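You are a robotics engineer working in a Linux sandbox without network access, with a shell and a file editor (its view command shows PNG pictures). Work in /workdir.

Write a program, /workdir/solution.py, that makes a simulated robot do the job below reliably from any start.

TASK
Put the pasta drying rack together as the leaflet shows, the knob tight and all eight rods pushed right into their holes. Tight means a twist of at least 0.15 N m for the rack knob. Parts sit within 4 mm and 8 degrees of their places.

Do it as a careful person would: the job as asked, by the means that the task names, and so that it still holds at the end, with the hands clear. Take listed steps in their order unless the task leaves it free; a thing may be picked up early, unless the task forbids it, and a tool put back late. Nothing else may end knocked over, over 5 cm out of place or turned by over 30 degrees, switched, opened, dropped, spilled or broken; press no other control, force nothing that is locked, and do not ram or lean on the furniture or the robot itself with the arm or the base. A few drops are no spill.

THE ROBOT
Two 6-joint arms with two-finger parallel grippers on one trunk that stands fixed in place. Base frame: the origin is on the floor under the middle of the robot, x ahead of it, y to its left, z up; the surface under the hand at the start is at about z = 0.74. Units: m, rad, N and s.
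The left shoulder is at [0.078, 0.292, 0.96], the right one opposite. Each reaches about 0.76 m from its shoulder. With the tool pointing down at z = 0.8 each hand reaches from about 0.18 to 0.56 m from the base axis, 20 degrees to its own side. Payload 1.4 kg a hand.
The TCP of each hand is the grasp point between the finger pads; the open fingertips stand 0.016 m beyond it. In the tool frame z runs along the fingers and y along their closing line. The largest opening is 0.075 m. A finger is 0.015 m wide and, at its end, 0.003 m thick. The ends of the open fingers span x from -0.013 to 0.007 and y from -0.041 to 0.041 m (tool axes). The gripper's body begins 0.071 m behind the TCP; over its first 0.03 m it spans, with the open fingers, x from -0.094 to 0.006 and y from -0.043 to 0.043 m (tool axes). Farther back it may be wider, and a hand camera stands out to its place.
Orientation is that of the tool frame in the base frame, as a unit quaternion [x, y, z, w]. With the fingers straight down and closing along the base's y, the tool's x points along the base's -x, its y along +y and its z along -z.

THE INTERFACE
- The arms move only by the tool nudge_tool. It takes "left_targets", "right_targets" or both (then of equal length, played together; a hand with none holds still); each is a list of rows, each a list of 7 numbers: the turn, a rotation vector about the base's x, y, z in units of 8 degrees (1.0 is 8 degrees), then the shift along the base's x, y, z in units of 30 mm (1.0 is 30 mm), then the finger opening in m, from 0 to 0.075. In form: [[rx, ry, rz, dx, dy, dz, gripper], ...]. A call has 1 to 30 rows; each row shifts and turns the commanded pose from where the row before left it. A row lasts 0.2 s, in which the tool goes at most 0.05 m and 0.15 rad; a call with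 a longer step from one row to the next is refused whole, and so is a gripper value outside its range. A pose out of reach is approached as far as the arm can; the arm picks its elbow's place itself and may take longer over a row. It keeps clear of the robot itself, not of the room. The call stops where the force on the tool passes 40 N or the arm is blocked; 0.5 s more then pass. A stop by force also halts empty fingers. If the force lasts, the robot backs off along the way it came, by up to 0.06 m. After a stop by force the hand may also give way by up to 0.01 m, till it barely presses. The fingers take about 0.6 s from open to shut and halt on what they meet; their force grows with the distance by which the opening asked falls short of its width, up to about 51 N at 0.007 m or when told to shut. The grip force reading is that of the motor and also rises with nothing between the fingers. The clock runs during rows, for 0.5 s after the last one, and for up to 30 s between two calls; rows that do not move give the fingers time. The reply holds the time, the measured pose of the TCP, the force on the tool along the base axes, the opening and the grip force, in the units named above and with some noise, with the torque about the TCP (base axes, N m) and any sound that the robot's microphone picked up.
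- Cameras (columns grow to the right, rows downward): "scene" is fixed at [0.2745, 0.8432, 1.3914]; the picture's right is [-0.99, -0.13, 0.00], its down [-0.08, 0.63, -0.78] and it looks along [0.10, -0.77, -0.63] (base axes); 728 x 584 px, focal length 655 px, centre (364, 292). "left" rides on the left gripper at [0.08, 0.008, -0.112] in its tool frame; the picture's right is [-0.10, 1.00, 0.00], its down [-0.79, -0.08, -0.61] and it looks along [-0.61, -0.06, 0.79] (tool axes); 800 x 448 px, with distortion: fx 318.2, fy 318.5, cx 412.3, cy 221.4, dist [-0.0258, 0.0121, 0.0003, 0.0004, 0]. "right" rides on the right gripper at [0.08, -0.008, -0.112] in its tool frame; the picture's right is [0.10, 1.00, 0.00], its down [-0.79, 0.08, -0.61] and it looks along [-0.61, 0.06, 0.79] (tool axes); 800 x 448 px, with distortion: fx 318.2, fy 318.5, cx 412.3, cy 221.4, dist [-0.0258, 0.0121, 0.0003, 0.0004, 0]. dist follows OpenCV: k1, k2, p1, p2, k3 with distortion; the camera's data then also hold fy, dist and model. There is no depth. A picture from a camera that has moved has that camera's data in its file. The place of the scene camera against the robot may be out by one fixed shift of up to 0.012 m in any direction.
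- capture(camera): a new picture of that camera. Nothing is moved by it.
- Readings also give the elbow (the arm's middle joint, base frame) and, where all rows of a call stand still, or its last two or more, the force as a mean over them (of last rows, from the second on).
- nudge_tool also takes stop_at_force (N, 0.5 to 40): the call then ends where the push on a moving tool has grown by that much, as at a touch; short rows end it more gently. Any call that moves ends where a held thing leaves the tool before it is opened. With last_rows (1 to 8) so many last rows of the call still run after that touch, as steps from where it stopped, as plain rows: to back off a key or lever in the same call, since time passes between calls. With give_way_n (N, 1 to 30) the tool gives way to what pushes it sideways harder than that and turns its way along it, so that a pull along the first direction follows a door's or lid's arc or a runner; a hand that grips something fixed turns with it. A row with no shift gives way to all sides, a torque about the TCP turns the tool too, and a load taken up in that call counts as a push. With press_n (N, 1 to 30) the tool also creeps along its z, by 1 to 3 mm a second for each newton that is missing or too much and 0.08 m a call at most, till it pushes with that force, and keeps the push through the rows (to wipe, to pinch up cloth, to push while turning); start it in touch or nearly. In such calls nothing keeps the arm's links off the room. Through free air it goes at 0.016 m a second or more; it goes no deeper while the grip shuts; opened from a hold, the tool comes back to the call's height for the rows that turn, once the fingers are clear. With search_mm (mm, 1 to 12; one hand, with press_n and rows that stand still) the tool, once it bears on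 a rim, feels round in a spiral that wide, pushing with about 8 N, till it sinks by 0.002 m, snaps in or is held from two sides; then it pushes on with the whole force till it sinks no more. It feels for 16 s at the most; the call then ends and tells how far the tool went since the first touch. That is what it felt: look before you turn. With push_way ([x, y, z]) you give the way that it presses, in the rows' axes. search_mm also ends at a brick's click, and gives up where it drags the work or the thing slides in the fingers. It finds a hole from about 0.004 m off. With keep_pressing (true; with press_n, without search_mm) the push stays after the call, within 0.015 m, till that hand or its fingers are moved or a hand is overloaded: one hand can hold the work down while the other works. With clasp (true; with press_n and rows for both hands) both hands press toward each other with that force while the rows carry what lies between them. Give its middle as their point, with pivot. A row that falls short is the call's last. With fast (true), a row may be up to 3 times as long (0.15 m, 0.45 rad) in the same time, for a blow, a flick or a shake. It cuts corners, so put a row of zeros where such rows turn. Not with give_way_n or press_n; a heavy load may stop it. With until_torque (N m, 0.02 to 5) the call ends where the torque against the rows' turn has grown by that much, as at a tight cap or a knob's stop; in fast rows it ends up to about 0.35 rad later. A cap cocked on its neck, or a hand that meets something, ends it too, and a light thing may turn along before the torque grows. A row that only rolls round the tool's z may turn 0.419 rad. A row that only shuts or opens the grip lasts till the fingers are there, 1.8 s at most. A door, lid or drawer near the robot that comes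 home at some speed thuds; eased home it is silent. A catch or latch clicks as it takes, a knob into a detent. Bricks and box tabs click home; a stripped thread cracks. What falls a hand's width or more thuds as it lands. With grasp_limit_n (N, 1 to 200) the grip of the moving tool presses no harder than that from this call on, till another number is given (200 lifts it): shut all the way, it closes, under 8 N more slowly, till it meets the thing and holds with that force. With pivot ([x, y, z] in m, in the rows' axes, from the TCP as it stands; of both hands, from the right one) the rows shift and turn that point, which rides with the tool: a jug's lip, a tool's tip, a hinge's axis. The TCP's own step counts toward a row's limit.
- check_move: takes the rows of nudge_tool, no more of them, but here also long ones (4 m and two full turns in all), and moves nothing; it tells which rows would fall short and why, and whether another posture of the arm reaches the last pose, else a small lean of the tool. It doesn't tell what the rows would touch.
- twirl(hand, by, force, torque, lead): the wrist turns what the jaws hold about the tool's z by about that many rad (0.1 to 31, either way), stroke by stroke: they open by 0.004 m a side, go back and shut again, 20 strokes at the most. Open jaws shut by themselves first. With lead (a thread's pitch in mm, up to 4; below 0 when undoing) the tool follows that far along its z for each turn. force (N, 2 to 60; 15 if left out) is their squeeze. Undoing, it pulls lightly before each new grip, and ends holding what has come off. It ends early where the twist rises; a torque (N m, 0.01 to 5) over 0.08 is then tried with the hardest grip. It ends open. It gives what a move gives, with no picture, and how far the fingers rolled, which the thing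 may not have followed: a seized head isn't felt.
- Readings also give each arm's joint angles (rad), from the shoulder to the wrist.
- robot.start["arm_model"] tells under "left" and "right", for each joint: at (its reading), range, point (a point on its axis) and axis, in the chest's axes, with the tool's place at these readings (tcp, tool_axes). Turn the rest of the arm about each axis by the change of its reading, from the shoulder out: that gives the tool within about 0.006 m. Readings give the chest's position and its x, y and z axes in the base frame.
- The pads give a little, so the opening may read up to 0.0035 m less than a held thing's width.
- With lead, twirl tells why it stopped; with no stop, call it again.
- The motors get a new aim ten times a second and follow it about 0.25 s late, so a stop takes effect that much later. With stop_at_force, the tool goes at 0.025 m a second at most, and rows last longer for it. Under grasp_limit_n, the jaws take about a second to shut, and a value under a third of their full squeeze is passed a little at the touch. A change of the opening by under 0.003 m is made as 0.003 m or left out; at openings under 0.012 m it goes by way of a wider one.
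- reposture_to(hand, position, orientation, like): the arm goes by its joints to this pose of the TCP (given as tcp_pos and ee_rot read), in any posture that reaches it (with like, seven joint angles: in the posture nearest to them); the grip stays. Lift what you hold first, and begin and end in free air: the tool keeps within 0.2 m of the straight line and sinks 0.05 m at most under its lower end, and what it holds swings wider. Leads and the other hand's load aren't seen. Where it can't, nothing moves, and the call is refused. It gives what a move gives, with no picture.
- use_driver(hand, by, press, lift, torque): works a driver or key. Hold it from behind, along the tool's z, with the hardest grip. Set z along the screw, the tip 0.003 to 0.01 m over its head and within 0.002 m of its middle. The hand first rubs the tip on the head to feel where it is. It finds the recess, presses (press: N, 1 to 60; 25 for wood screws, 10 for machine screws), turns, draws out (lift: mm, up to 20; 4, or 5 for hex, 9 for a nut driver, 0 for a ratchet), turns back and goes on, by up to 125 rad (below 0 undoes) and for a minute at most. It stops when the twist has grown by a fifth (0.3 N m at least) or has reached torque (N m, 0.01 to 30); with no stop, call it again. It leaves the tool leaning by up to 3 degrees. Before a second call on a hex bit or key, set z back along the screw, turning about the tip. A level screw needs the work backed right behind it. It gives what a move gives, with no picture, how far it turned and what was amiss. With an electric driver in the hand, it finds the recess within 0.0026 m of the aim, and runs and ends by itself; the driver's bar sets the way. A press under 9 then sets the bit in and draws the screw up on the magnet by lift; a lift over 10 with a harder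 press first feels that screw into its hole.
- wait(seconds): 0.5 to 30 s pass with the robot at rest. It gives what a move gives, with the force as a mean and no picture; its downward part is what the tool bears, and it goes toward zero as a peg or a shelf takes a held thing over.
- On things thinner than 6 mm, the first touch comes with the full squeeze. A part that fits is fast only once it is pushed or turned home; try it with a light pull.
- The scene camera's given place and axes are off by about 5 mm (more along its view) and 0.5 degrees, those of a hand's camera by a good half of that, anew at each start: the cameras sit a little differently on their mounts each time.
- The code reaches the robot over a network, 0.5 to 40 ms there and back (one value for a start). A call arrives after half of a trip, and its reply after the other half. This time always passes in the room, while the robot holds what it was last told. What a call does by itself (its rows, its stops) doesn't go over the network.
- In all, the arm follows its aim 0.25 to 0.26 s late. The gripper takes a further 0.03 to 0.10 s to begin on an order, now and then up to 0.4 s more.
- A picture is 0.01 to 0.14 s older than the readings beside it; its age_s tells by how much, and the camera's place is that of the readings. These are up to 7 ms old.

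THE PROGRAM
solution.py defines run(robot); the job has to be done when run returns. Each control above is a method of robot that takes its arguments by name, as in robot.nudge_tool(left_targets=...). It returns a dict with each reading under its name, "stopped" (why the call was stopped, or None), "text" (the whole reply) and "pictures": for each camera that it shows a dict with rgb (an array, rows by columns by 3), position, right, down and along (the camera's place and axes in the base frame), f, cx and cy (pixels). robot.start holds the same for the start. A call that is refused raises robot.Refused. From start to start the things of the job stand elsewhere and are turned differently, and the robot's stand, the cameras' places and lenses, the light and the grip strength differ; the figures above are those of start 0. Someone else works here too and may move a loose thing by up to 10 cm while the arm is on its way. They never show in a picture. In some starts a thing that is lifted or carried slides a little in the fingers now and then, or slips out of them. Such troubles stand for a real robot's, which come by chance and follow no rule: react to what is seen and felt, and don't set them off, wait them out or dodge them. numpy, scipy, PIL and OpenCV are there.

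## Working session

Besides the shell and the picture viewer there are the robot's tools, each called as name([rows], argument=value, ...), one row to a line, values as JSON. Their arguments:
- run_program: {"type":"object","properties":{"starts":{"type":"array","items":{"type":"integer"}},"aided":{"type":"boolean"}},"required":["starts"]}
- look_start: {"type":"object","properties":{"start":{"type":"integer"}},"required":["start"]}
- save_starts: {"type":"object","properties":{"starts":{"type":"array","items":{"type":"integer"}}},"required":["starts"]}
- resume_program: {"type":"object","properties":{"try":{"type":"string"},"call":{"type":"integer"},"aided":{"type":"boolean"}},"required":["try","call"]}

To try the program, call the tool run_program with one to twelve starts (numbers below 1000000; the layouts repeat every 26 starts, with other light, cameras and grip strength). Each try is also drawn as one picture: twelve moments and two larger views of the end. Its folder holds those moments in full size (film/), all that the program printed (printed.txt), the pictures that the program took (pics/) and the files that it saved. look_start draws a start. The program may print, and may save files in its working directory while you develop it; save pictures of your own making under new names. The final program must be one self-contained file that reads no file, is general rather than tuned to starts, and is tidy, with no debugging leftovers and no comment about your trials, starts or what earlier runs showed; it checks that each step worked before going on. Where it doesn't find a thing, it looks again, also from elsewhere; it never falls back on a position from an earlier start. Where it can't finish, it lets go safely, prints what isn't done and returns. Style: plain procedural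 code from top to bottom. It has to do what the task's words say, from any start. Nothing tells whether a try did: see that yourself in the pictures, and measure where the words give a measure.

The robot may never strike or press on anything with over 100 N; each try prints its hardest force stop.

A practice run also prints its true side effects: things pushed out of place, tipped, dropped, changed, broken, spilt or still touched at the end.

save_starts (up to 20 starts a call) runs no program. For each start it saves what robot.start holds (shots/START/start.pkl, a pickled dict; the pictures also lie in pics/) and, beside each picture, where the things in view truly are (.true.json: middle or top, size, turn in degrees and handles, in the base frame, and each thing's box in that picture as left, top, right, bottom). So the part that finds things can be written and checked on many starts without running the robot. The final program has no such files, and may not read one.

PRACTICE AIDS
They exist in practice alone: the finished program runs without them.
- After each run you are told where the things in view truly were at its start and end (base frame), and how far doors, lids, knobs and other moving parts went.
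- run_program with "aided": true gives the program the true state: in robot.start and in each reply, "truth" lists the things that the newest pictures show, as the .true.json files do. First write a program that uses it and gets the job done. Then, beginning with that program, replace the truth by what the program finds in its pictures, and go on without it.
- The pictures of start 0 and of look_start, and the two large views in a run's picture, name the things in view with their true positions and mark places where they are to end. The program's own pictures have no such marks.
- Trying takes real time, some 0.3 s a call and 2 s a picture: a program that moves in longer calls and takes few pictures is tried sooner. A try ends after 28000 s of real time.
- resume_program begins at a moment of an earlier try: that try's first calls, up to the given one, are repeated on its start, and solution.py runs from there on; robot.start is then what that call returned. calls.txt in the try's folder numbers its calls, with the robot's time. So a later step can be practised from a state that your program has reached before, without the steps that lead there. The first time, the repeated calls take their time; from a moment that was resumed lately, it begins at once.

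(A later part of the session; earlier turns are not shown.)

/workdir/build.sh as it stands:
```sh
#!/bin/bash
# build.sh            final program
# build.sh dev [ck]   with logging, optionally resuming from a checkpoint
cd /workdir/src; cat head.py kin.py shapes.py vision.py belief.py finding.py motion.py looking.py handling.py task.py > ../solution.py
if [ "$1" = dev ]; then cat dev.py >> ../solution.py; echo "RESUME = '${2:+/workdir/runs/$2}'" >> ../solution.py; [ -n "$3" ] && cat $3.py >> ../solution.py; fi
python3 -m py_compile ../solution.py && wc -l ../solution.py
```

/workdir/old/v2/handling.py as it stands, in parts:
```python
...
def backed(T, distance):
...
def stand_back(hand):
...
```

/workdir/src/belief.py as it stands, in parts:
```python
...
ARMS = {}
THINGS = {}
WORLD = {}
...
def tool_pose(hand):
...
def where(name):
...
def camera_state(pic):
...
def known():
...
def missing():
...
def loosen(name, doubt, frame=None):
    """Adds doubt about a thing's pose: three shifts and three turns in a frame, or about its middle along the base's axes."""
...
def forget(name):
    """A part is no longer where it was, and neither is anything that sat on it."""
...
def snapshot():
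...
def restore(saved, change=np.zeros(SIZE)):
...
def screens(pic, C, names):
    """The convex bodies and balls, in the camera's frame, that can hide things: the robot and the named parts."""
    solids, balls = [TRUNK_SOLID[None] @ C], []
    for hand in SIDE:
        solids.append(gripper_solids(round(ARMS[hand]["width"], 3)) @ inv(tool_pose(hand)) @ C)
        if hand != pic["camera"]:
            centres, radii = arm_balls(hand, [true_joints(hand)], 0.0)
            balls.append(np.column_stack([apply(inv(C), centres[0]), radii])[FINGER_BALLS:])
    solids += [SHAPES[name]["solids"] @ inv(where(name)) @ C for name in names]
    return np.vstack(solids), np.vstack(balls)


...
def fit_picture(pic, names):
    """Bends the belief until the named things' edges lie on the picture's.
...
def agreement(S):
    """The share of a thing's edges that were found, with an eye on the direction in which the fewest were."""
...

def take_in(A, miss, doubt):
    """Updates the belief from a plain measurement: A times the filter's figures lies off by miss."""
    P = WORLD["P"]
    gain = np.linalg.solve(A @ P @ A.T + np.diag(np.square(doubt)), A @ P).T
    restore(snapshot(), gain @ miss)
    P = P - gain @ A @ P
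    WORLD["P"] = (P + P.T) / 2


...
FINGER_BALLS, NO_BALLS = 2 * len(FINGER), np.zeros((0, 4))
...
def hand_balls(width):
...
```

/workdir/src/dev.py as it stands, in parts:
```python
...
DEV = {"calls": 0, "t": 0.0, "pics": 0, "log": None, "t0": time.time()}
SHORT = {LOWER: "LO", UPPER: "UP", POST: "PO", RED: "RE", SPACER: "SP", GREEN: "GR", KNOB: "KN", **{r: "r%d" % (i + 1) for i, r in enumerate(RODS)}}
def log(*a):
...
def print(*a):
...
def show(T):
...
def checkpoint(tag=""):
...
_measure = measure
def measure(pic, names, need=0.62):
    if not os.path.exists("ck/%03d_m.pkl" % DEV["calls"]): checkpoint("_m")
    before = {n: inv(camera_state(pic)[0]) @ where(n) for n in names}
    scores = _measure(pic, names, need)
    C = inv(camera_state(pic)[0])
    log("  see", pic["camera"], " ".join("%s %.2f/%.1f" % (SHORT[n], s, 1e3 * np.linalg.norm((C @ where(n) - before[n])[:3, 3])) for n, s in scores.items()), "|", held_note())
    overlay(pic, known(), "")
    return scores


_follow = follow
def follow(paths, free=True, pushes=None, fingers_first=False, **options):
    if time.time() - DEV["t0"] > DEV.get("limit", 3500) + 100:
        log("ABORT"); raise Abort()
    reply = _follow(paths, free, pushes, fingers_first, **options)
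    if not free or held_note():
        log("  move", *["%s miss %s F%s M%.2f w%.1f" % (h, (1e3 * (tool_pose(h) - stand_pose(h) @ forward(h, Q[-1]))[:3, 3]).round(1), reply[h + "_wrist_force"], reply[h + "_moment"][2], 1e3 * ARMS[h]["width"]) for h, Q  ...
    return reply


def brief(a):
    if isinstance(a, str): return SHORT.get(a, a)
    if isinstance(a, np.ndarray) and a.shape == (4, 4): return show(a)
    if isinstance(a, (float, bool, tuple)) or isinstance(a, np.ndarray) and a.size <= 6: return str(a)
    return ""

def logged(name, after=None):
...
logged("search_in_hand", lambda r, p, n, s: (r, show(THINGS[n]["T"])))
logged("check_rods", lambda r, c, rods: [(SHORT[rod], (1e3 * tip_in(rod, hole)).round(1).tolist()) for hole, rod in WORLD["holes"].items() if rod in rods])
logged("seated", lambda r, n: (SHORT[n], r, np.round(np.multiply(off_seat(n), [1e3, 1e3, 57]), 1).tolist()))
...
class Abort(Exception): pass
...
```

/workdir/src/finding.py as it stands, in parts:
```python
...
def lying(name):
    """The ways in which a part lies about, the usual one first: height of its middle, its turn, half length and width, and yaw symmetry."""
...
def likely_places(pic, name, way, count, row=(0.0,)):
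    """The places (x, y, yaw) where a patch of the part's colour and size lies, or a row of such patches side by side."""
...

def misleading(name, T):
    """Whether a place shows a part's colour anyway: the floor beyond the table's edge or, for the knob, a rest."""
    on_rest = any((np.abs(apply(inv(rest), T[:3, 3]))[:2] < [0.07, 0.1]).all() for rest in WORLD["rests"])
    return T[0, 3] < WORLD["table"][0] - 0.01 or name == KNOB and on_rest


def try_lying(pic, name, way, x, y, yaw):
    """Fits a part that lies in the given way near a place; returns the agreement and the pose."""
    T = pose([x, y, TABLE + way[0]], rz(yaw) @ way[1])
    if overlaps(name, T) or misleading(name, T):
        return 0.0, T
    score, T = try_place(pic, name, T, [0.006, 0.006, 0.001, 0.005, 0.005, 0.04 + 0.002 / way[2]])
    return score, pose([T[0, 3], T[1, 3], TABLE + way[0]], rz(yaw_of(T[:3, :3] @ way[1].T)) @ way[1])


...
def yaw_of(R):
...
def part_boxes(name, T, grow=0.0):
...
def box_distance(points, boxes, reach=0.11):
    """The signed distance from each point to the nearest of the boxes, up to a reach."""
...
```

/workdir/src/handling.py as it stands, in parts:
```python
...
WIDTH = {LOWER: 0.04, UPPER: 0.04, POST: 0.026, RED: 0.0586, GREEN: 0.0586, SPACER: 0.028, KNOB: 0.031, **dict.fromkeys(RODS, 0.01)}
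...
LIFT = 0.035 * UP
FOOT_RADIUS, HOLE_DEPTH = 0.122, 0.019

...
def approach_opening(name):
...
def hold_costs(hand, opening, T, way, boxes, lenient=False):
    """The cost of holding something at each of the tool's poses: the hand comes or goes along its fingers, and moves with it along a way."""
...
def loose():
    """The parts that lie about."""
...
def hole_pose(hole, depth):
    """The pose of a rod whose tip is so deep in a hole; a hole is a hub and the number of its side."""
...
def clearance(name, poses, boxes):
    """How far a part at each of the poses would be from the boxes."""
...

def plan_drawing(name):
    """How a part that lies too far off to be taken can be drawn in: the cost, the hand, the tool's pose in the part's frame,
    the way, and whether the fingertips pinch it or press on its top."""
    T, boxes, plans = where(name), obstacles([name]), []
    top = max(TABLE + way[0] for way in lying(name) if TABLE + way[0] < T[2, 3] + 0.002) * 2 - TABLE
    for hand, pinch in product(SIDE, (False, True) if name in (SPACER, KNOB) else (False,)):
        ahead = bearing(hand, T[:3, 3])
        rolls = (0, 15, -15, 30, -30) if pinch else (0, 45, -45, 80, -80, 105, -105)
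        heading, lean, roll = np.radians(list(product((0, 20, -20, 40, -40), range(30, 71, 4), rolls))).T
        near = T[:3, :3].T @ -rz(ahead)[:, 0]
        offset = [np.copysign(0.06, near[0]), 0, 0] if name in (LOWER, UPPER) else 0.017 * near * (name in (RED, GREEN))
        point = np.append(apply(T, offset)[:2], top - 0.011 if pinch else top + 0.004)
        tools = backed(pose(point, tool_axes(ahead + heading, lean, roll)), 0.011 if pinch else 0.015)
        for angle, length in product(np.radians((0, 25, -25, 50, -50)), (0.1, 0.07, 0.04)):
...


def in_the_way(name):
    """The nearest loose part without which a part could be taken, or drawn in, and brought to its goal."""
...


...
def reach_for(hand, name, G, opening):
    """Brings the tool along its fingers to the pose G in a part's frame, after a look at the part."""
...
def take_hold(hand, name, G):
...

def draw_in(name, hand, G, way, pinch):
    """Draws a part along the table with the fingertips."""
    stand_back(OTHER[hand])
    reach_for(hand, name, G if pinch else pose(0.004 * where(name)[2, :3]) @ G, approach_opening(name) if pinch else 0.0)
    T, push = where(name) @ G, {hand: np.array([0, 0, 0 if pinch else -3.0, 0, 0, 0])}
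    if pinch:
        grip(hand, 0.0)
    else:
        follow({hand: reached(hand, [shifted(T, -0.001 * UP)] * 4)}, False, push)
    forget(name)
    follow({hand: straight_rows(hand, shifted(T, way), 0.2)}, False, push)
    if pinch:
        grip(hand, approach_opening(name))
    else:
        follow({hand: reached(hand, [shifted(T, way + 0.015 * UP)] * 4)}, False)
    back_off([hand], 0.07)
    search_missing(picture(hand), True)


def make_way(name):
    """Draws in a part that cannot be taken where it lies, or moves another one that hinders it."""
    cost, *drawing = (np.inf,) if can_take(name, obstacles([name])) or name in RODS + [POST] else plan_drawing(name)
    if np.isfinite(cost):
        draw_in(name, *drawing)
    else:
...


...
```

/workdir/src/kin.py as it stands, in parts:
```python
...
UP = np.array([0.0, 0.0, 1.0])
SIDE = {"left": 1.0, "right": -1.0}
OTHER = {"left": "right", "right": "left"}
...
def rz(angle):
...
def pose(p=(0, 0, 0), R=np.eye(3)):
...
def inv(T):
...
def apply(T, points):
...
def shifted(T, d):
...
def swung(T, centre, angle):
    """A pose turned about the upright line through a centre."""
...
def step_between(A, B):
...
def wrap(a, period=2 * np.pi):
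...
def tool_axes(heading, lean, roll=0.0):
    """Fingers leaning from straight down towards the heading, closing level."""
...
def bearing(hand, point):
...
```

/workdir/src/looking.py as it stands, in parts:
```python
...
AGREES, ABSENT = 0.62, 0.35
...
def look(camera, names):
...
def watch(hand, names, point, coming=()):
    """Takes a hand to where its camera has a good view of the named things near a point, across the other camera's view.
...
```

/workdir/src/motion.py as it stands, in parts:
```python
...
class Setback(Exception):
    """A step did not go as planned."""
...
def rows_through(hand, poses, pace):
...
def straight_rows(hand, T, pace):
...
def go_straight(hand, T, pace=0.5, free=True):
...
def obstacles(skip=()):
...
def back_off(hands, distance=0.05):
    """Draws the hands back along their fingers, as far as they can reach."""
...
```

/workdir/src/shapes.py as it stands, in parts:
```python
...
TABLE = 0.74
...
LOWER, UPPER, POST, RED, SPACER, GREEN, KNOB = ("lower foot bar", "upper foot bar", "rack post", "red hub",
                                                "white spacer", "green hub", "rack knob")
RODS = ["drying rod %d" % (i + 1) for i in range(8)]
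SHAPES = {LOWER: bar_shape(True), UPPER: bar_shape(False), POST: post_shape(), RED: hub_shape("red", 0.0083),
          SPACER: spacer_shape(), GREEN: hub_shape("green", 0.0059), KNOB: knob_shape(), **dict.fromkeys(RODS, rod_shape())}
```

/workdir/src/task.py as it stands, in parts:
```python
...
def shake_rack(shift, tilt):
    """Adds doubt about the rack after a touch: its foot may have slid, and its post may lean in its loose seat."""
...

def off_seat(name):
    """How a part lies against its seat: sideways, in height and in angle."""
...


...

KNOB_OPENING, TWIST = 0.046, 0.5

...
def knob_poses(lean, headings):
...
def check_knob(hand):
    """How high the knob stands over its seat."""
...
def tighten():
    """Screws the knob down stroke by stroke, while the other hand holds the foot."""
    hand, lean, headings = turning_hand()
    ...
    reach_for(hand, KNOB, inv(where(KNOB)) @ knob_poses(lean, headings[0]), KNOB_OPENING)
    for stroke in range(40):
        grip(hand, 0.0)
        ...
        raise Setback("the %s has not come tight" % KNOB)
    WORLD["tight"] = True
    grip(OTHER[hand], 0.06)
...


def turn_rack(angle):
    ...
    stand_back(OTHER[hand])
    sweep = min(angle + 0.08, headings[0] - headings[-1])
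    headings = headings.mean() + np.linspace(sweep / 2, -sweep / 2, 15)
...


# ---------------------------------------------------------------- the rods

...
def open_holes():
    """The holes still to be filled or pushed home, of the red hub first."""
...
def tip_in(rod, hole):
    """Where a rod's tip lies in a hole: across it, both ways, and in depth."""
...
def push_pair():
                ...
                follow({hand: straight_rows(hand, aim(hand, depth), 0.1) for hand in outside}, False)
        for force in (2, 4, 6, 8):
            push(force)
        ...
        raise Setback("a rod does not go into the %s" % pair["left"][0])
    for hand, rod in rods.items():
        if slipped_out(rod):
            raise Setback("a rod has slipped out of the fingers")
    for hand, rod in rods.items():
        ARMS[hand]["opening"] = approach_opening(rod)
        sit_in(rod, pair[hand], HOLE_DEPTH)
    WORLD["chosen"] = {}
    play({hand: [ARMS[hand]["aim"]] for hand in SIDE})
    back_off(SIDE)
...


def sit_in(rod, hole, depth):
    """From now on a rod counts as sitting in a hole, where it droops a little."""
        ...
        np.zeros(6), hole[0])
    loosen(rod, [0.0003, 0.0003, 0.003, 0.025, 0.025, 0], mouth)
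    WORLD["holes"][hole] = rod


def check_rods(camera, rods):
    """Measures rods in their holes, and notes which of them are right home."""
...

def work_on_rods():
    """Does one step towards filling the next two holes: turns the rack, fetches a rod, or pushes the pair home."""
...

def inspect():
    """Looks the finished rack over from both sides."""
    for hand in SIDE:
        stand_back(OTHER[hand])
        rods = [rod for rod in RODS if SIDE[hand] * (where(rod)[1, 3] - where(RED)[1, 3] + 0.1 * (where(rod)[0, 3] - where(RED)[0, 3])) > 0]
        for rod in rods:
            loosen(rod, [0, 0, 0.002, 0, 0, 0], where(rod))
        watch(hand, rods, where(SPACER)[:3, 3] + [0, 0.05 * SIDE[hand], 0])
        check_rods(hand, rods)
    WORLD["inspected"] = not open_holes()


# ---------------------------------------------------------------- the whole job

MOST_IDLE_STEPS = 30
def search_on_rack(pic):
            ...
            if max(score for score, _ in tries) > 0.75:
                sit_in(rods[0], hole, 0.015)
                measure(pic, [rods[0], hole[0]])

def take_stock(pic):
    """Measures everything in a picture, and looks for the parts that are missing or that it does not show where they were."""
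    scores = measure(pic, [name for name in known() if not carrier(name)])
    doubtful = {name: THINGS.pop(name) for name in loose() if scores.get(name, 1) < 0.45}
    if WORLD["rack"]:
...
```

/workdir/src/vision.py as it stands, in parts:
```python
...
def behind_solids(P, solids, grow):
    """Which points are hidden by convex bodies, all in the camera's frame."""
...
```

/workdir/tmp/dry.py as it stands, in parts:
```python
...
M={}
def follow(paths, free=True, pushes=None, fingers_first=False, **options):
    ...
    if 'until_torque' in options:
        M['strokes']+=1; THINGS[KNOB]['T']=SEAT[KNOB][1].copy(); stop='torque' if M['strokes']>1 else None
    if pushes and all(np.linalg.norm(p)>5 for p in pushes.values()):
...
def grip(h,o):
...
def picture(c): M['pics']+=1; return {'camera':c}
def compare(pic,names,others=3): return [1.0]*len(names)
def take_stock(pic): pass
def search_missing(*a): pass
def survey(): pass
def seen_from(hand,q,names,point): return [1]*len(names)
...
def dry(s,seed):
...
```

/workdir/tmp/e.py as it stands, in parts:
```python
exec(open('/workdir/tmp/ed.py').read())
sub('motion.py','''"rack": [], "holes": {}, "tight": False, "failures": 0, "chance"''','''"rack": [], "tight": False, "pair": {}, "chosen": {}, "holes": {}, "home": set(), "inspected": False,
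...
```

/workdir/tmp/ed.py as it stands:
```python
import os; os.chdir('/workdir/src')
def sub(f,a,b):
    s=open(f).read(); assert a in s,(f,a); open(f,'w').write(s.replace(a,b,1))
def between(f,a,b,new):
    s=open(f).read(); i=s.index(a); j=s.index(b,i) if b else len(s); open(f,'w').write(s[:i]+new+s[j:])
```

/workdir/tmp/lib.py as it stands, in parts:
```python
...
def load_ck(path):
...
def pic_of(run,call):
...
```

```bash
cd /workdir; cat > tmp/e50.py <<'E'
exec(open('/workdir/tmp/ed.py').read())
# --- second chance in measure, bulkier arms for the scene camera
between('belief.py','def measure(','def take_in(','''def measure(pic, names, need=0.62):
    """Updates the belief from the things that the picture agrees with, and returns each one's agreement.

    One that does not agree at first is tried again by itself, once the others have set the camera right."""
    saved, scores = snapshot(), {}
    while names:
        now, P = fit_picture(pic, names)
        scores.update(now)
        names = [name for name in now if now[name] >= need]
        if len(names) == len(now):
            WORLD["P"] = P
            break
        restore(saved)
    for name in [name for name in scores if names and name not in names]:
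        saved = snapshot()
        now, P = fit_picture(pic, [name])
        scores[name] = now.get(name, 0.0)
        if scores[name] >= need:
            WORLD["P"] = P
        else:
            restore(saved)
    return scores


''')
sub('belief.py','''radii])[FINGER_BALLS:])''','''radii + 0.012 * (pic["camera"] == "scene")])[FINGER_BALLS:])''')
# --- misleading places
between('finding.py','def misleading(','def try_lying(','''def misleading(pic, name, T):
    """Whether a place shows a part's colour anyway: the floor beyond the table's edge, a known part high up in front of it or, for the knob, a rest."""
    C = camera_state(pic)[0]
    raised = [SHAPES[other]["solids"] @ inv(where(other)) @ C for other in known() if other != name and where(other)[2, 3] > TABLE + 0.05]
    covered = raised and behind_solids(apply(inv(C) @ T, SHAPES[name]["balls"][:, :3]), np.vstack(raised), 0.007).mean() > 0.5
    on_rest = any((np.abs(apply(inv(rest), T[:3, 3]))[:2] < [0.07, 0.1]).all() for rest in WORLD["rests"])
    return T[0, 3] < WORLD["table"][0] - 0.01 or covered or name == KNOB and on_rest


''')
sub('finding.py','misleading(name, T):\n        return 0.0','misleading(pic, name, T):\n        return 0.0')
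# --- drawing in
between('handling.py','def plan_drawing(','def in_the_way(','''def hook_points(name, back):
    """Where a fingertip can dip behind an edge of a part's top to draw it back along a direction: in its hole, or beyond its far side."""
    T = where(name)
    if name in (RED, GREEN, SPACER) and abs(T[2, 2]) > 0.9:
        return [T[:3, 3]]
    points = []
    for x in (-0.06, 0.06) if name in (LOWER, UPPER) else (0,):
        line = apply(T, [x, 0, 0]) - np.arange(0.01, 0.045, 0.002)[:, None] * back
        points += list(line[box_distance(line, part_boxes(name, T)) > 0.008][:1])
    return points


def dipping_poses(point, turns):
    """The tool's poses in which the shut fingertips' lowest spot is at a point, for those turns that let the fingers rise steeply from there."""
    balls = hand_balls(0.0)
    centres = balls[:, :3] @ turns.swapaxes(1, 2)
    bottoms = centres[..., 2] - balls[:, 3]
    tips = centres[np.arange(len(turns)), bottoms.argmin(1)] - balls[0, 3] * UP
    return pose(point - tips, turns)[bottoms[:, balls[:, 2] < -0.01].min(1) > bottoms.min(1) + DIP]


def plan_drawing(name):
    """How a part that lies too far off to be taken can be drawn in: the cost, the hand, the tool's pose in the part's frame,
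    the way, and whether the fingertips pinch it or hook behind an edge."""
    T, boxes = where(name), obstacles([name])
    top = 2 * T[2, 3] - TABLE
    plans = [(np.inf,)]
    for hand, angle in product(SIDE, np.radians((0, 25, -25, 50, -50))):
        ahead = bearing(hand, T[:3, 3])
        back = -rz(ahead + angle)[:, 0]
        heading, lean, roll = np.radians(list(product((0, 20, -20, 40, -40), range(30, 71, 4), (0, 30, -30, 55, -55, 80, -80)))).T
        holds = [(dipping_poses(np.append(point[:2], top - DIP), tool_axes(ahead + heading, lean, roll)), False) for point in hook_points(name, back)]
        for side, lean in product(T[:3, :3].T if name == SPACER else -rz(ahead)[:, :1].T * (name == KNOB), [np.radians(np.arange(40, 71, 3))]):
            if np.hypot(side[0], side[1]) > 0.9:
                heading = ahead + wrap(np.arctan2(side[1], side[0]) - ahead, np.pi)
                holds.append((backed(pose(np.append(T[:2, 3], top - 0.013), tool_axes(heading, lean)), 0.016), True))
        for (tools, pinch), length in product(holds, (0.1, 0.07, 0.04)):
            room = clearance(name, np.array([shifted(T, f * length * back) for f in (0.5, 1)]), boxes).min()
            costs = hold_costs(hand, approach_opening(name) if pinch else 0.0, tools, length * back, boxes) + 4 * tools[:, 2, 2]
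            costs += WORLD["chance"].uniform(0, 0.7 * WORLD["failures"], len(costs))
            if room > 0 and np.isfinite(costs).any():
                cost = costs.min() + 200 * max(0.012 - room, 0) + 25 * (0.1 - length * np.cos(angle)) + 8 * (name in (SPACER, KNOB) and not pinch)
                plans.append((cost, hand, inv(T) @ tools[costs.argmin()], length * back, pinch))
    return min(plans, key=lambda plan: plan[0])


''')
sub('handling.py','FOOT_RADIUS, HOLE_DEPTH = 0.122, 0.019','FOOT_RADIUS, HOLE_DEPTH, DIP = 0.122, 0.019, 0.007')
between('handling.py','def draw_in(','def make_way(','''def draw_in(name, hand, G, way, pinch):
    """Draws a part along the table with the fingertips."""
    stand_back(OTHER[hand])
    push = {hand: np.array([0, 0, 0 if pinch else -2.0, 0, 0, 0])}
    if pinch:
        take_hold(hand, name, G)
    else:
        reach_for(hand, name, pose((DIP + 0.004) * where(name)[2, :3]) @ G, 0.0)
        follow({hand: straight_rows(hand, where(name) @ G, 0.1)}, False, push)
    start = where(name)
    forget(name)
    follow({hand: straight_rows(hand, shifted(start @ G, way), 0.2)}, False, push)
    if pinch:
        grip(hand, approach_opening(name))
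    else:
        go_straight(hand, shifted(start @ G, way + 0.025 * UP), 0.2, False)
    back_off([hand], 0.07)
    search_missing(picture(hand), True)
    if name in THINGS and np.linalg.norm((where(name) - start)[:3, 3]) < 0.012:
        raise Setback("the %s has not come along" % name)


''')
# --- the rack: finding it again
sub('task.py','def off_seat(name):','''def relocate_rack(pic, poses):
    """Tries other poses for the foot, with all that stands on it, and takes the one with which the picture agrees best, if it agrees well."""
    parts, saved, fits = WORLD["rack"] + list(WORLD["holes"].values()), snapshot(), []
    for T in poses:
        THINGS[LOWER]["T"] = T
        scores = list(fit_picture(pic, parts)[0].values()) or [0.0]
        fits.append((np.sum(scores) - 0.5 * len(scores), np.mean(scores), where(LOWER)))
        restore(saved)
    _, score, T = max(fits, key=lambda fit: fit[0])
    if score > 0.72:
        THINGS[LOWER]["T"] = WORLD["site"] = T
        measure(pic, parts)
    return score > 0.72


def off_seat(name):''')
between('task.py','    for stroke in range(40):','    WORLD["tight"] = True','''    stops = 0
    for stroke in range(40):
        grip(hand, 0.0)
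        if abs(ARMS[hand]["width"] - WIDTH[KNOB] + 0.001) > 0.004:
            raise Setback("the fingers have missed the %s" % KNOB)
        stopped = follow({hand: rows_through(hand, knob_poses(lean, headings[1:]), 0.5 if stops else 0.9)}, False, until_torque=TWIST)["stopped"]
        stops = stops + 1 if stopped else 0
        ARMS[hand]["opening"] = KNOB_OPENING
        T = tool_pose(hand)
        back = headings[wrap(headings - np.arctan2(T[1, 2], T[0, 2])) > -0.02][::-1]
        follow({hand: rows_through(hand, knob_poses(lean, back if len(back) else headings[:1]), 1.0)}, fingers_first=True)
        height = check_knob(hand) if stopped or stroke % 5 == 4 else None
        if stopped and ("torque" not in stopped or height > 0.002):
            raise Setback("the hand was stopped before the %s was down" % KNOB)
        if stops == 2:
            break
    else:
        raise Setback("the %s has not come tight" % KNOB)
''')
sub('task.py','''while the other hand holds the foot."""''','''while the other hand holds the foot, until two strokes in a row meet the twist."""''')
sub('task.py','KNOB_OPENING, TWIST = 0.046, 0.5','KNOB_OPENING, TWIST, MOST_TWIST = 0.046, 0.5, 0.75')
between('task.py','    sweep = min(angle + 0.08','# ---------------------------------------------------------------- the rods','''    sweep = min(angle + 0.03, headings[0] - headings[-1])
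    headings = headings.mean() + np.linspace(sweep / 2, -sweep / 2, 15)
    take_hold(hand, KNOB, inv(where(KNOB)) @ knob_poses(lean, headings[0]))
    start, centre, before = where(LOWER), where(KNOB)[:3, 3], tool_pose(hand)
    follow({hand: rows_through(hand, knob_poses(lean, headings[1:]), 0.5)}, False, until_torque=MOST_TWIST)
    turned = yaw_of(tool_pose(hand)[:3, :3] @ before[:3, :3].T) + 0.03
    THINGS[LOWER]["T"] = swung(start, centre, turned)
    shake_rack(0.005, 0.003)
    grip(hand, approach_opening(KNOB))
    back_off([hand])
    pic = picture(hand)
    if min(compare(pic, [GREEN, RED, KNOB, SPACER])[:2]) < AGREES:
        if not relocate_rack(pic, [swung(start, centre, part) for part in np.linspace(turned, 0, 2 + int(abs(turned) / 0.17))]):
            raise Setback("the rack has not turned as it should")


''')
# --- rods
sub('task.py','for force in (2, 4, 6, 8):','for force in (2, 4, 6, 8, 9):')
sub('task.py','''        sit_in(rod, pair[hand], HOLE_DEPTH)
    WORLD["chosen"] = {}
''','''        sit_in(rod, pair[hand], HOLE_DEPTH, 0.0007)
    WORLD["chosen"], WORLD["home"] = {}, WORLD["home"] | set(pair.values())
''')
sub('task.py','''    for hand, rod in rods.items():
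        check_rods(hand, [rod])
''','''    check_rods([rod for hand, rod in rods.items() if unseen(hand, [rod])])
''')
sub('task.py','def sit_in(rod, hole, depth):','def sit_in(rod, hole, depth, doubt):')
sub('task.py','[0.0003, 0.0003, 0.003, 0.025, 0.025, 0]','[0.0003, 0.0003, doubt, 0.016, 0.016, 0]')
sub('task.py','sit_in(rods[0], hole, 0.015)','sit_in(rods[0], hole, 0.012, 0.004)')
between('task.py','def check_rods(','def work_on_rods(','''def unseen(camera, rods):
    """Measures rods in their holes, and returns those that the camera does not show there."""
    return [rod for rod, score in zip(rods, look(camera, [*rods, RED, GREEN, POST])) if score < AGREES] if rods else []


def check_rods(rods):
    """Looks from more places for rods that have not been seen in their holes, and notes which of all rods are no longer right home."""
    rods = unseen("scene", rods)
    for hand in [*SIDE, *SIDE]:
        if rods:
            stand_back(OTHER[hand])
            watch(hand, rods, where(rods[0])[:3, 3])
            rods = unseen(hand, rods)
    for rod in rods:
        forget(rod)
    WORLD["home"] = {hole for hole in WORLD["home"] if tip_in(WORLD["holes"][hole], hole)[2] > HOLE_DEPTH - 0.0025}
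    if rods:
        raise Setback("a rod is not in its hole")


''')
between('task.py','def inspect(','# ---------------------------------------------------------------- the whole job','''def inspect():
    """Looks the finished rack over from both sides."""
    doubtful = set(RODS)
    for rod in RODS:
        loosen(rod, [0, 0, 0.002, 0, 0, 0], where(rod))
    for hand in SIDE:
        stand_back(OTHER[hand])
        watch(hand, RODS, where(SPACER)[:3, 3] + [0, 0.05 * SIDE[hand], 0])
        doubtful &= set(unseen(hand, RODS))
    check_rods(sorted(doubtful))
    WORLD["inspected"] = not open_holes()


''')
sub('task.py','''    doubtful = {name: THINGS.pop(name) for name in loose()''','''    if np.mean([scores[name] for name in WORLD["rack"] if name in scores] or [1]) < 0.45:
        search_rack(pic)
    doubtful = {name: THINGS.pop(name) for name in loose()''')
sub('task.py','def take_stock(pic):','''def search_rack(pic):
    """Looks for the rack near the place where a picture does not show it."""
    T = where(LOWER)
    places = [place for place in likely_places(pic, LOWER, lying(LOWER)[0], 4) if np.linalg.norm(place[:2] - T[:2, 3]) < 0.13]
    turns = np.arange(4 if WORLD["holes"] else 2 if UPPER in WORLD["rack"] else 1) * np.pi / 2
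    shake_rack(0.006, 0.003)
    relocate_rack(pic, [T] + [pose([x, y, T[2, 3]], rz(yaw + extra)) for x, y, yaw in places for extra in turns])


def take_stock(pic):''')
sub('dev.py','''logged("check_rods", lambda r, c, rods: [(SHORT[rod], (1e3 * tip_in(rod, hole)).round(1).tolist()) for hole, rod in WORLD["holes"].items() if rod in rods])''',
'''def rod_report():
    out = []
    for hole, rod in WORLD["holes"].items():
        t = [x["centre"] for x in DEV.get("truth", []) if x["name"] == "drying rod"]
        hub = [x["centre"] for x in DEV.get("truth", []) if x["name"] == hole[0]]
        s = "%s %.1f off %.1f" % (SHORT[rod], 1e3 * tip_in(rod, hole)[2], 1e3 * np.linalg.norm((where(rod) - hole_pose(hole, HOLE_DEPTH))[:3, 3]))
        if t and hub:
            d = np.array(min(t, key=lambda c: np.linalg.norm(c - where(rod)[:3, 3]))) - hub[0]
            s += " (true r %.1f z %.0f)" % (1e3 * np.hypot(d[0], d[1]), 1e3 * d[2])
        out.append(s)
    return " | ".join(out)
logged("check_rods", lambda r, rods: rod_report())
logged("relocate_rack", lambda r, p, poses: (r, len(poses), show(where(LOWER))))''')
E
python3 tmp/e50.py; ./build.sh dev; cat > tmp/t51.py <<'E'
exec(open('/workdir/tmp/lib.py').read())
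exec(compile(open('/workdir/src/task.py').read(),'task','exec'))
for run,call,ev in (('041_start0',511,'left'),('041_start0',534,'left'),('041_start0',555,'left'),('042_start3',497,'right'),('042_start3',496,'left'),('042_start3',527,'right')):
    try:
        load_ck('/workdir/runs/%s/ck/%03d_m.pkl'%(run,call)); pic=pic_of(run,call)
    except Exception as e: print(e); continue
    rod=WORLD['holes'][WORLD['pair'][pic['camera']]]
    sit_in(rod,WORLD['pair'][pic['camera']],HOLE_DEPTH,.0007)
    t=time.time(); print(run,call,pic['camera'],rod,np.round(compare(pic,[rod,RED,GREEN,POST]),2),1e3*tip_in(rod,WORLD['pair'][pic['camera']]),time.time()-t)
load_ck('/workdir/runs/042_start3/ck/441_m.pkl'); pic=pic_of('042_start3',441)
t=time.time(); T=where(LOWER); c=where(KNOB)[:3,3]
print(compare(pic,[GREEN,RED,KNOB,SPACER]), relocate_rack(pic,[swung(T,c,a) for a in np.linspace(0,1.53,11)]),np.degrees(yaw_of(where(GREEN))),time.time()-t)
load_ck('/workdir/runs/041_start0/ck/455_m.pkl'); pic=pic_of('041_start0',455); T=where(LOWER)
THINGS[LOWER]['T']=shifted(swung(T,T[:3,3],.4),[.05,-.04,0]); t=time.time(); take_stock(pic); print(1e3*step_between(T,where(LOWER)),missing(),time.time()-t)
load_ck('/workdir/runs/041_start0/ck/512_m.pkl'); pic=pic_of('041_start0',512); take_stock(pic); print(missing(),WORLD['holes'])
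E
OMP_NUM_THREADS=1 python3 tmp/t51.py
```

```text
2760 ../solution.py
041_start0 511 left drying rod 7 [0.8  0.77 0.85 0.79] [ 0.574 -0.134 18.908] 0.35759711265563965
041_start0 534 left drying rod 7 [0.8  0.96 0.92 0.8 ] [ 0.613 -0.052 18.448] 0.46828603744506836
041_start0 555 left drying rod 7 [0.81 0.84 0.87 0.79] [ 0.551 -0.206 18.955] 0.3539893627166748
042_start3 497 left drying rod 6 [0.76 0.91 0.96 0.79] [ 0.483 -0.028 18.993] 0.1931755542755127
[Errno 2] No such file or directory: '/workdir/runs/042_start3/ck/496_m.pkl'
042_start3 527 left drying rod 6 [0.75 0.9  0.94 0.78] [ 0.502 -0.167 18.854] 0.18198418617248535
[0.21009975911094367, 0.2293371407548283, 0.7485029000471416, 0.15928189069969245] True -108.57140100520736 1.4922707080841064
[   -0.78     -0.174    -0.012     2.43      0.571 -3141.345] [] 5.585016965866089
['drying rod 7'] {('red hub', 2): 'drying rod 8', ('red hub', 0): 'drying rod 4', ('red hub', 1): 'drying rod 3'}
```

```bash
cd /workdir; python3 - <<'E'
s=open('tmp/dry.py').read()
s=s.replace("'torque' if M['strokes']>1 else None","'torque' if M['strokes']>1 and options['until_torque']<.6 else None")
s=s.replace("def search_missing(*a): pass","def search_missing(*a): pass\ndef relocate_rack(*a): return True")
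open('tmp/dry.py','w').write(s)
E
(OMP_NUM_THREADS=1 python3 tmp/dry.py n 7 9 13 15 19 20 21 5 > tmp/d1.txt 2>&1 &  OMP_NUM_THREADS=1 python3 tmp/dry.py 3 7 9 13 15 19 20 21 5 > tmp/d2.txt 2>&1; wait); cut -c1-420 tmp/d1.txt tmp/d2.txt
```

```text
7 None site [ 0.41 -0.  ] 10s sim517 calls257 pics156 DRAW(GR,r,press,lean46,tilt-45,100) LOr0.5 > UPl0.1 POl0.3 REr0.2 SPl0.8 GRr0.6 KNr0.2 T turn45 r1l0.2 r5r0.2 = turn90 r2l0.2 r6r0.2 = turn45 r3l0.3 r7r0.3 = turn90 r4l0.3 r8r0.6 = OK
9 None site [ 0.42 -0.02] 11s sim529 calls266 pics161 UPr0.3 > DRAW(SP,r,press,lean46,tilt-45,100) LOr0.1 > UPr0.3 POl2.4 REr0.3 SPr0.4 GRr0.3 KNr0.2 T turn45 r1l0.2 r5r0.2 = turn90 r2l0.2 r6r0.2 = turn45 r3l0.4 r7r0.2 = turn90 r4l0.7 r8r0.3 = OK
13 None site [ 0.48 -0.  ] 11s sim539 calls274 pics166 UPl0.2 > DRAW(SP,l,press,lean42,tilt41,70) LOr1.0 > UPl0.1 POl1.1 > POl0.6 REr0.2 SPl0.5 GRr0.9 KNl2.8 T turn45 r1l0.3 r5r0.3 = turn90 r2l0.3 r6r0.3 = turn45 r3l0.5 r7r0.5 = turn90 r4l0.8 r8r0.7 = OK
15 None site [ 0.42 -0.  ] 10s sim538 calls283 pics171 UPl0.1 > GRr0.2 > DRAW(LO,l,press,lean30,tilt0,40) LOl0.6 > UPl0.1 POl0.6 > POl0.5 REr0.4 SPl0.9 GRr0.4 KNr2.8 T turn45 r1l0.2 r5r0.2 = turn90 r2l0.2 r6r0.2 = turn45 r3l0.3 r7r0.3 = turn90 r4l0.3 r8r0.3 = OK
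19 None site [ 0.41 -0.  ] 10s sim553 calls273 pics164 DRAW(SP,r,press,lean58,tilt57,100) DRAW(GR,r,press,lean42,tilt-41,100) LOr0.3 > UPr0.3 POl1.4 > POl0.5 REr0.3 SPr0.2 GRr0.4 KNr0.2 T turn45 r1l0.2 r5r0.2 = turn90 r2l0.2 r6r0.2 = turn45 r3l0.3 r7r0.3 = turn90 r4l0.3 r8r0.4 = OK
20 None site [ 0.41 -0.  ] 9s sim509 calls266 pics161 UPl0.1 > DRAW(LO,l,press,lean38,tilt-37,100) LOl0.6 > UPl0.1 POl1.3 REl0.2 SPl0.2 GRr0.3 KNr0.3 T turn45 r1l0.2 r5r0.2 = turn90 r2l0.2 r6r0.2 = turn45 r3l0.3 r7r0.3 = turn90 r4l0.3 r8r0.3 = OK
21 None site [ 0.41 -0.  ] 10s sim507 calls261 pics158 UPl0.2 > LOr1.2 > UPl0.2 POl0.7 REr0.3 SPl0.3 GRr3.2 KNr0.3 T turn45 r1l0.2 r5r0.2 = turn90 r2l0.3 r6r0.2 = turn45 r3l0.6 r7r0.3 = turn90 r4l0.9 r8r0.4 = OK
5 None site [ 0.41 -0.  ] 10s sim528 calls269 pics163 UPr0.1 > LOr0.2 > UPr0.2 POl0.6 > POl0.3 REl0.2 SPr0.2 GRr3.8 KNr0.1 T turn45 r1l0.2 r5r0.2 = turn90 r2l0.2 r6r0.2 = turn45 r3l0.4 r7r0.3 = turn90 r4l0.7 r8r0.3 = OK
7 3 site [ 0.41 -0.  ] 11s sim518 calls253 pics156 DRAW(GR,r,press,lean58,tilt-57,100) LOl0.6 > UPl0.1 POl0.3 REr0.5 SPl0.9 GRr3.3 KNr0.5 T turn45 r1l0.2 r5r0.4 = turn90 r2l0.2 r6r0.5 = turn45 r3l0.3 r7r0.9 = turn90 r4l0.3 r8r1.3 = OK
9 3 site [ 0.42 -0.02] 12s sim554 calls276 pics166 UPr0.3 > DRAW(SP,r,press,lean42,tilt41,100) LOr0.1 > UPr0.3 POl0.4 > POl0.2 REr0.5 SPr0.4 GRr0.3 KNr0.2 T turn45 r1l0.2 r5r0.2 = turn90 r2l0.2 r6r0.2 = turn45 r3l0.4 r7r0.2 = turn90 r4l0.6 r8r0.3 = OK
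13 3 site [ 0.48 -0.  ] 11s sim540 calls278 pics166 UPl0.2 > DRAW(SP,l,press,lean46,tilt45,70) LOr1.0 > UPl0.2 POl1.1 > POl0.5 REr0.2 SPl0.8 GRr1.0 KNl5.1 T turn45 r1l0.4 r5r0.3 = turn90 r2l0.4 r6r0.3 = turn45 r3l0.7 r7r0.5 = turn90 r4l1.0 r8r0.7 = OK
15 3 site [ 0.42 -0.  ] 10s sim543 calls283 pics171 UPl0.1 > GRr0.3 > DRAW(LO,l,press,lean34,tilt0,40) LOl0.8 > UPl0.1 POl0.8 > POl0.4 REr0.5 SPl1.7 GRr0.5 KNr5.8 T turn45 r1l0.2 r5r0.2 = turn90 r2l0.2 r6r0.2 = turn45 r3l0.4 r7r0.3 = turn90 r4l0.5 r8r0.4 = OK
19 3 site [ 0.41 -0.  ] 11s sim558 calls274 pics164 DRAW(SP,r,press,lean58,tilt-57,100) DRAW(GR,r,press,lean46,tilt-45,100) LOr0.3 > UPr0.3 POl3.0 > POr0.3 REr0.3 SPr0.3 GRr0.4 KNr0.2 T turn45 r1l0.3 r5r0.2 = turn90 r2l0.3 r6r0.2 = turn45 r3l0.6 r7r0.3 = turn90 r4l0.8 r8r0.5 = OK
20 3 site [ 0.41 -0.  ] 10s sim520 calls272 pics166 UPl0.2 > DRAW(LO,l,press,lean50,tilt-49,100) LOl2.4 > UPl0.2 POl0.7 > POl0.5 REr0.4 SPl0.5 GRr0.5 KNr3.0 T turn45 r1l0.3 r5r0.4 = turn90 r2l0.4 r6r0.4 = turn45 r3l0.5 r7r0.6 = turn90 r4l0.7 r8r0.9 = OK
21 3 site [ 0.41 -0.  ] 11s sim496 calls257 pics158 UPl0.2 > LOr1.2 > UPl0.2 POl0.9 REr0.3 SPl0.3 GRr3.1 KNr0.3 T turn45 r1l0.2 r5r0.2 = turn90 r2l0.3 r6r0.2 = turn45 r3l0.6 r7r0.3 = turn90 r4l0.9 r8r0.5 = OK
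5 3 site [ 0.41 -0.  ] 9s sim544 calls276 pics166 UPr0.2 > DRAW(GR,r,press,lean54,tilt53,100) LOr0.2 > UPr0.2 POl1.5 > POl0.4 REl0.6 SPr0.2 GRr0.4 KNr0.1 T turn45 r1l0.6 r5r0.2 = turn90 r2l0.9 r6r0.2 = turn45 r3l1.4 r7r0.4 = turn90 r4l1.9 r8r0.5 = OK
```

```bash
cd /workdir; python3 - <<'E'
exec(open('/workdir/tmp/ed.py').read())
sub('handling.py','(0, 30, -30, 55, -55, 80, -80)','(0, 30, -30, 50, -50, 68, -68)')
sub('handling.py','+ 4 * tools[:, 2, 2]','+ 2 * tools[:, 2, 2]')
E
cat > src/x4.py <<'E'

_ns2 = next_step
def next_step():
    if LOWER in WORLD["rack"]:
        checkpoint(); raise Abort()
    _ns2()
_di = draw_in
def draw_in(name, hand, G, way, pinch):
    R = (where(name) @ G)[:3, :3]
    log("DRAWING lean %.0f tilt %.0f" % (np.degrees(np.arccos(-R[2, 2])), np.degrees(np.arcsin(R[2, 1]))), show(where(name)))
    try:
        _di(name, hand, G, way, pinch)
    finally:
        log("DRAWN", [x for x in DEV["truth"] if x["name"] == name], name in THINGS and show(where(name)))
DEV["fails"] = 2
DEV["limit"] = 900
E
./build.sh dev "" x4
```

```text
2776 ../solution.py
```

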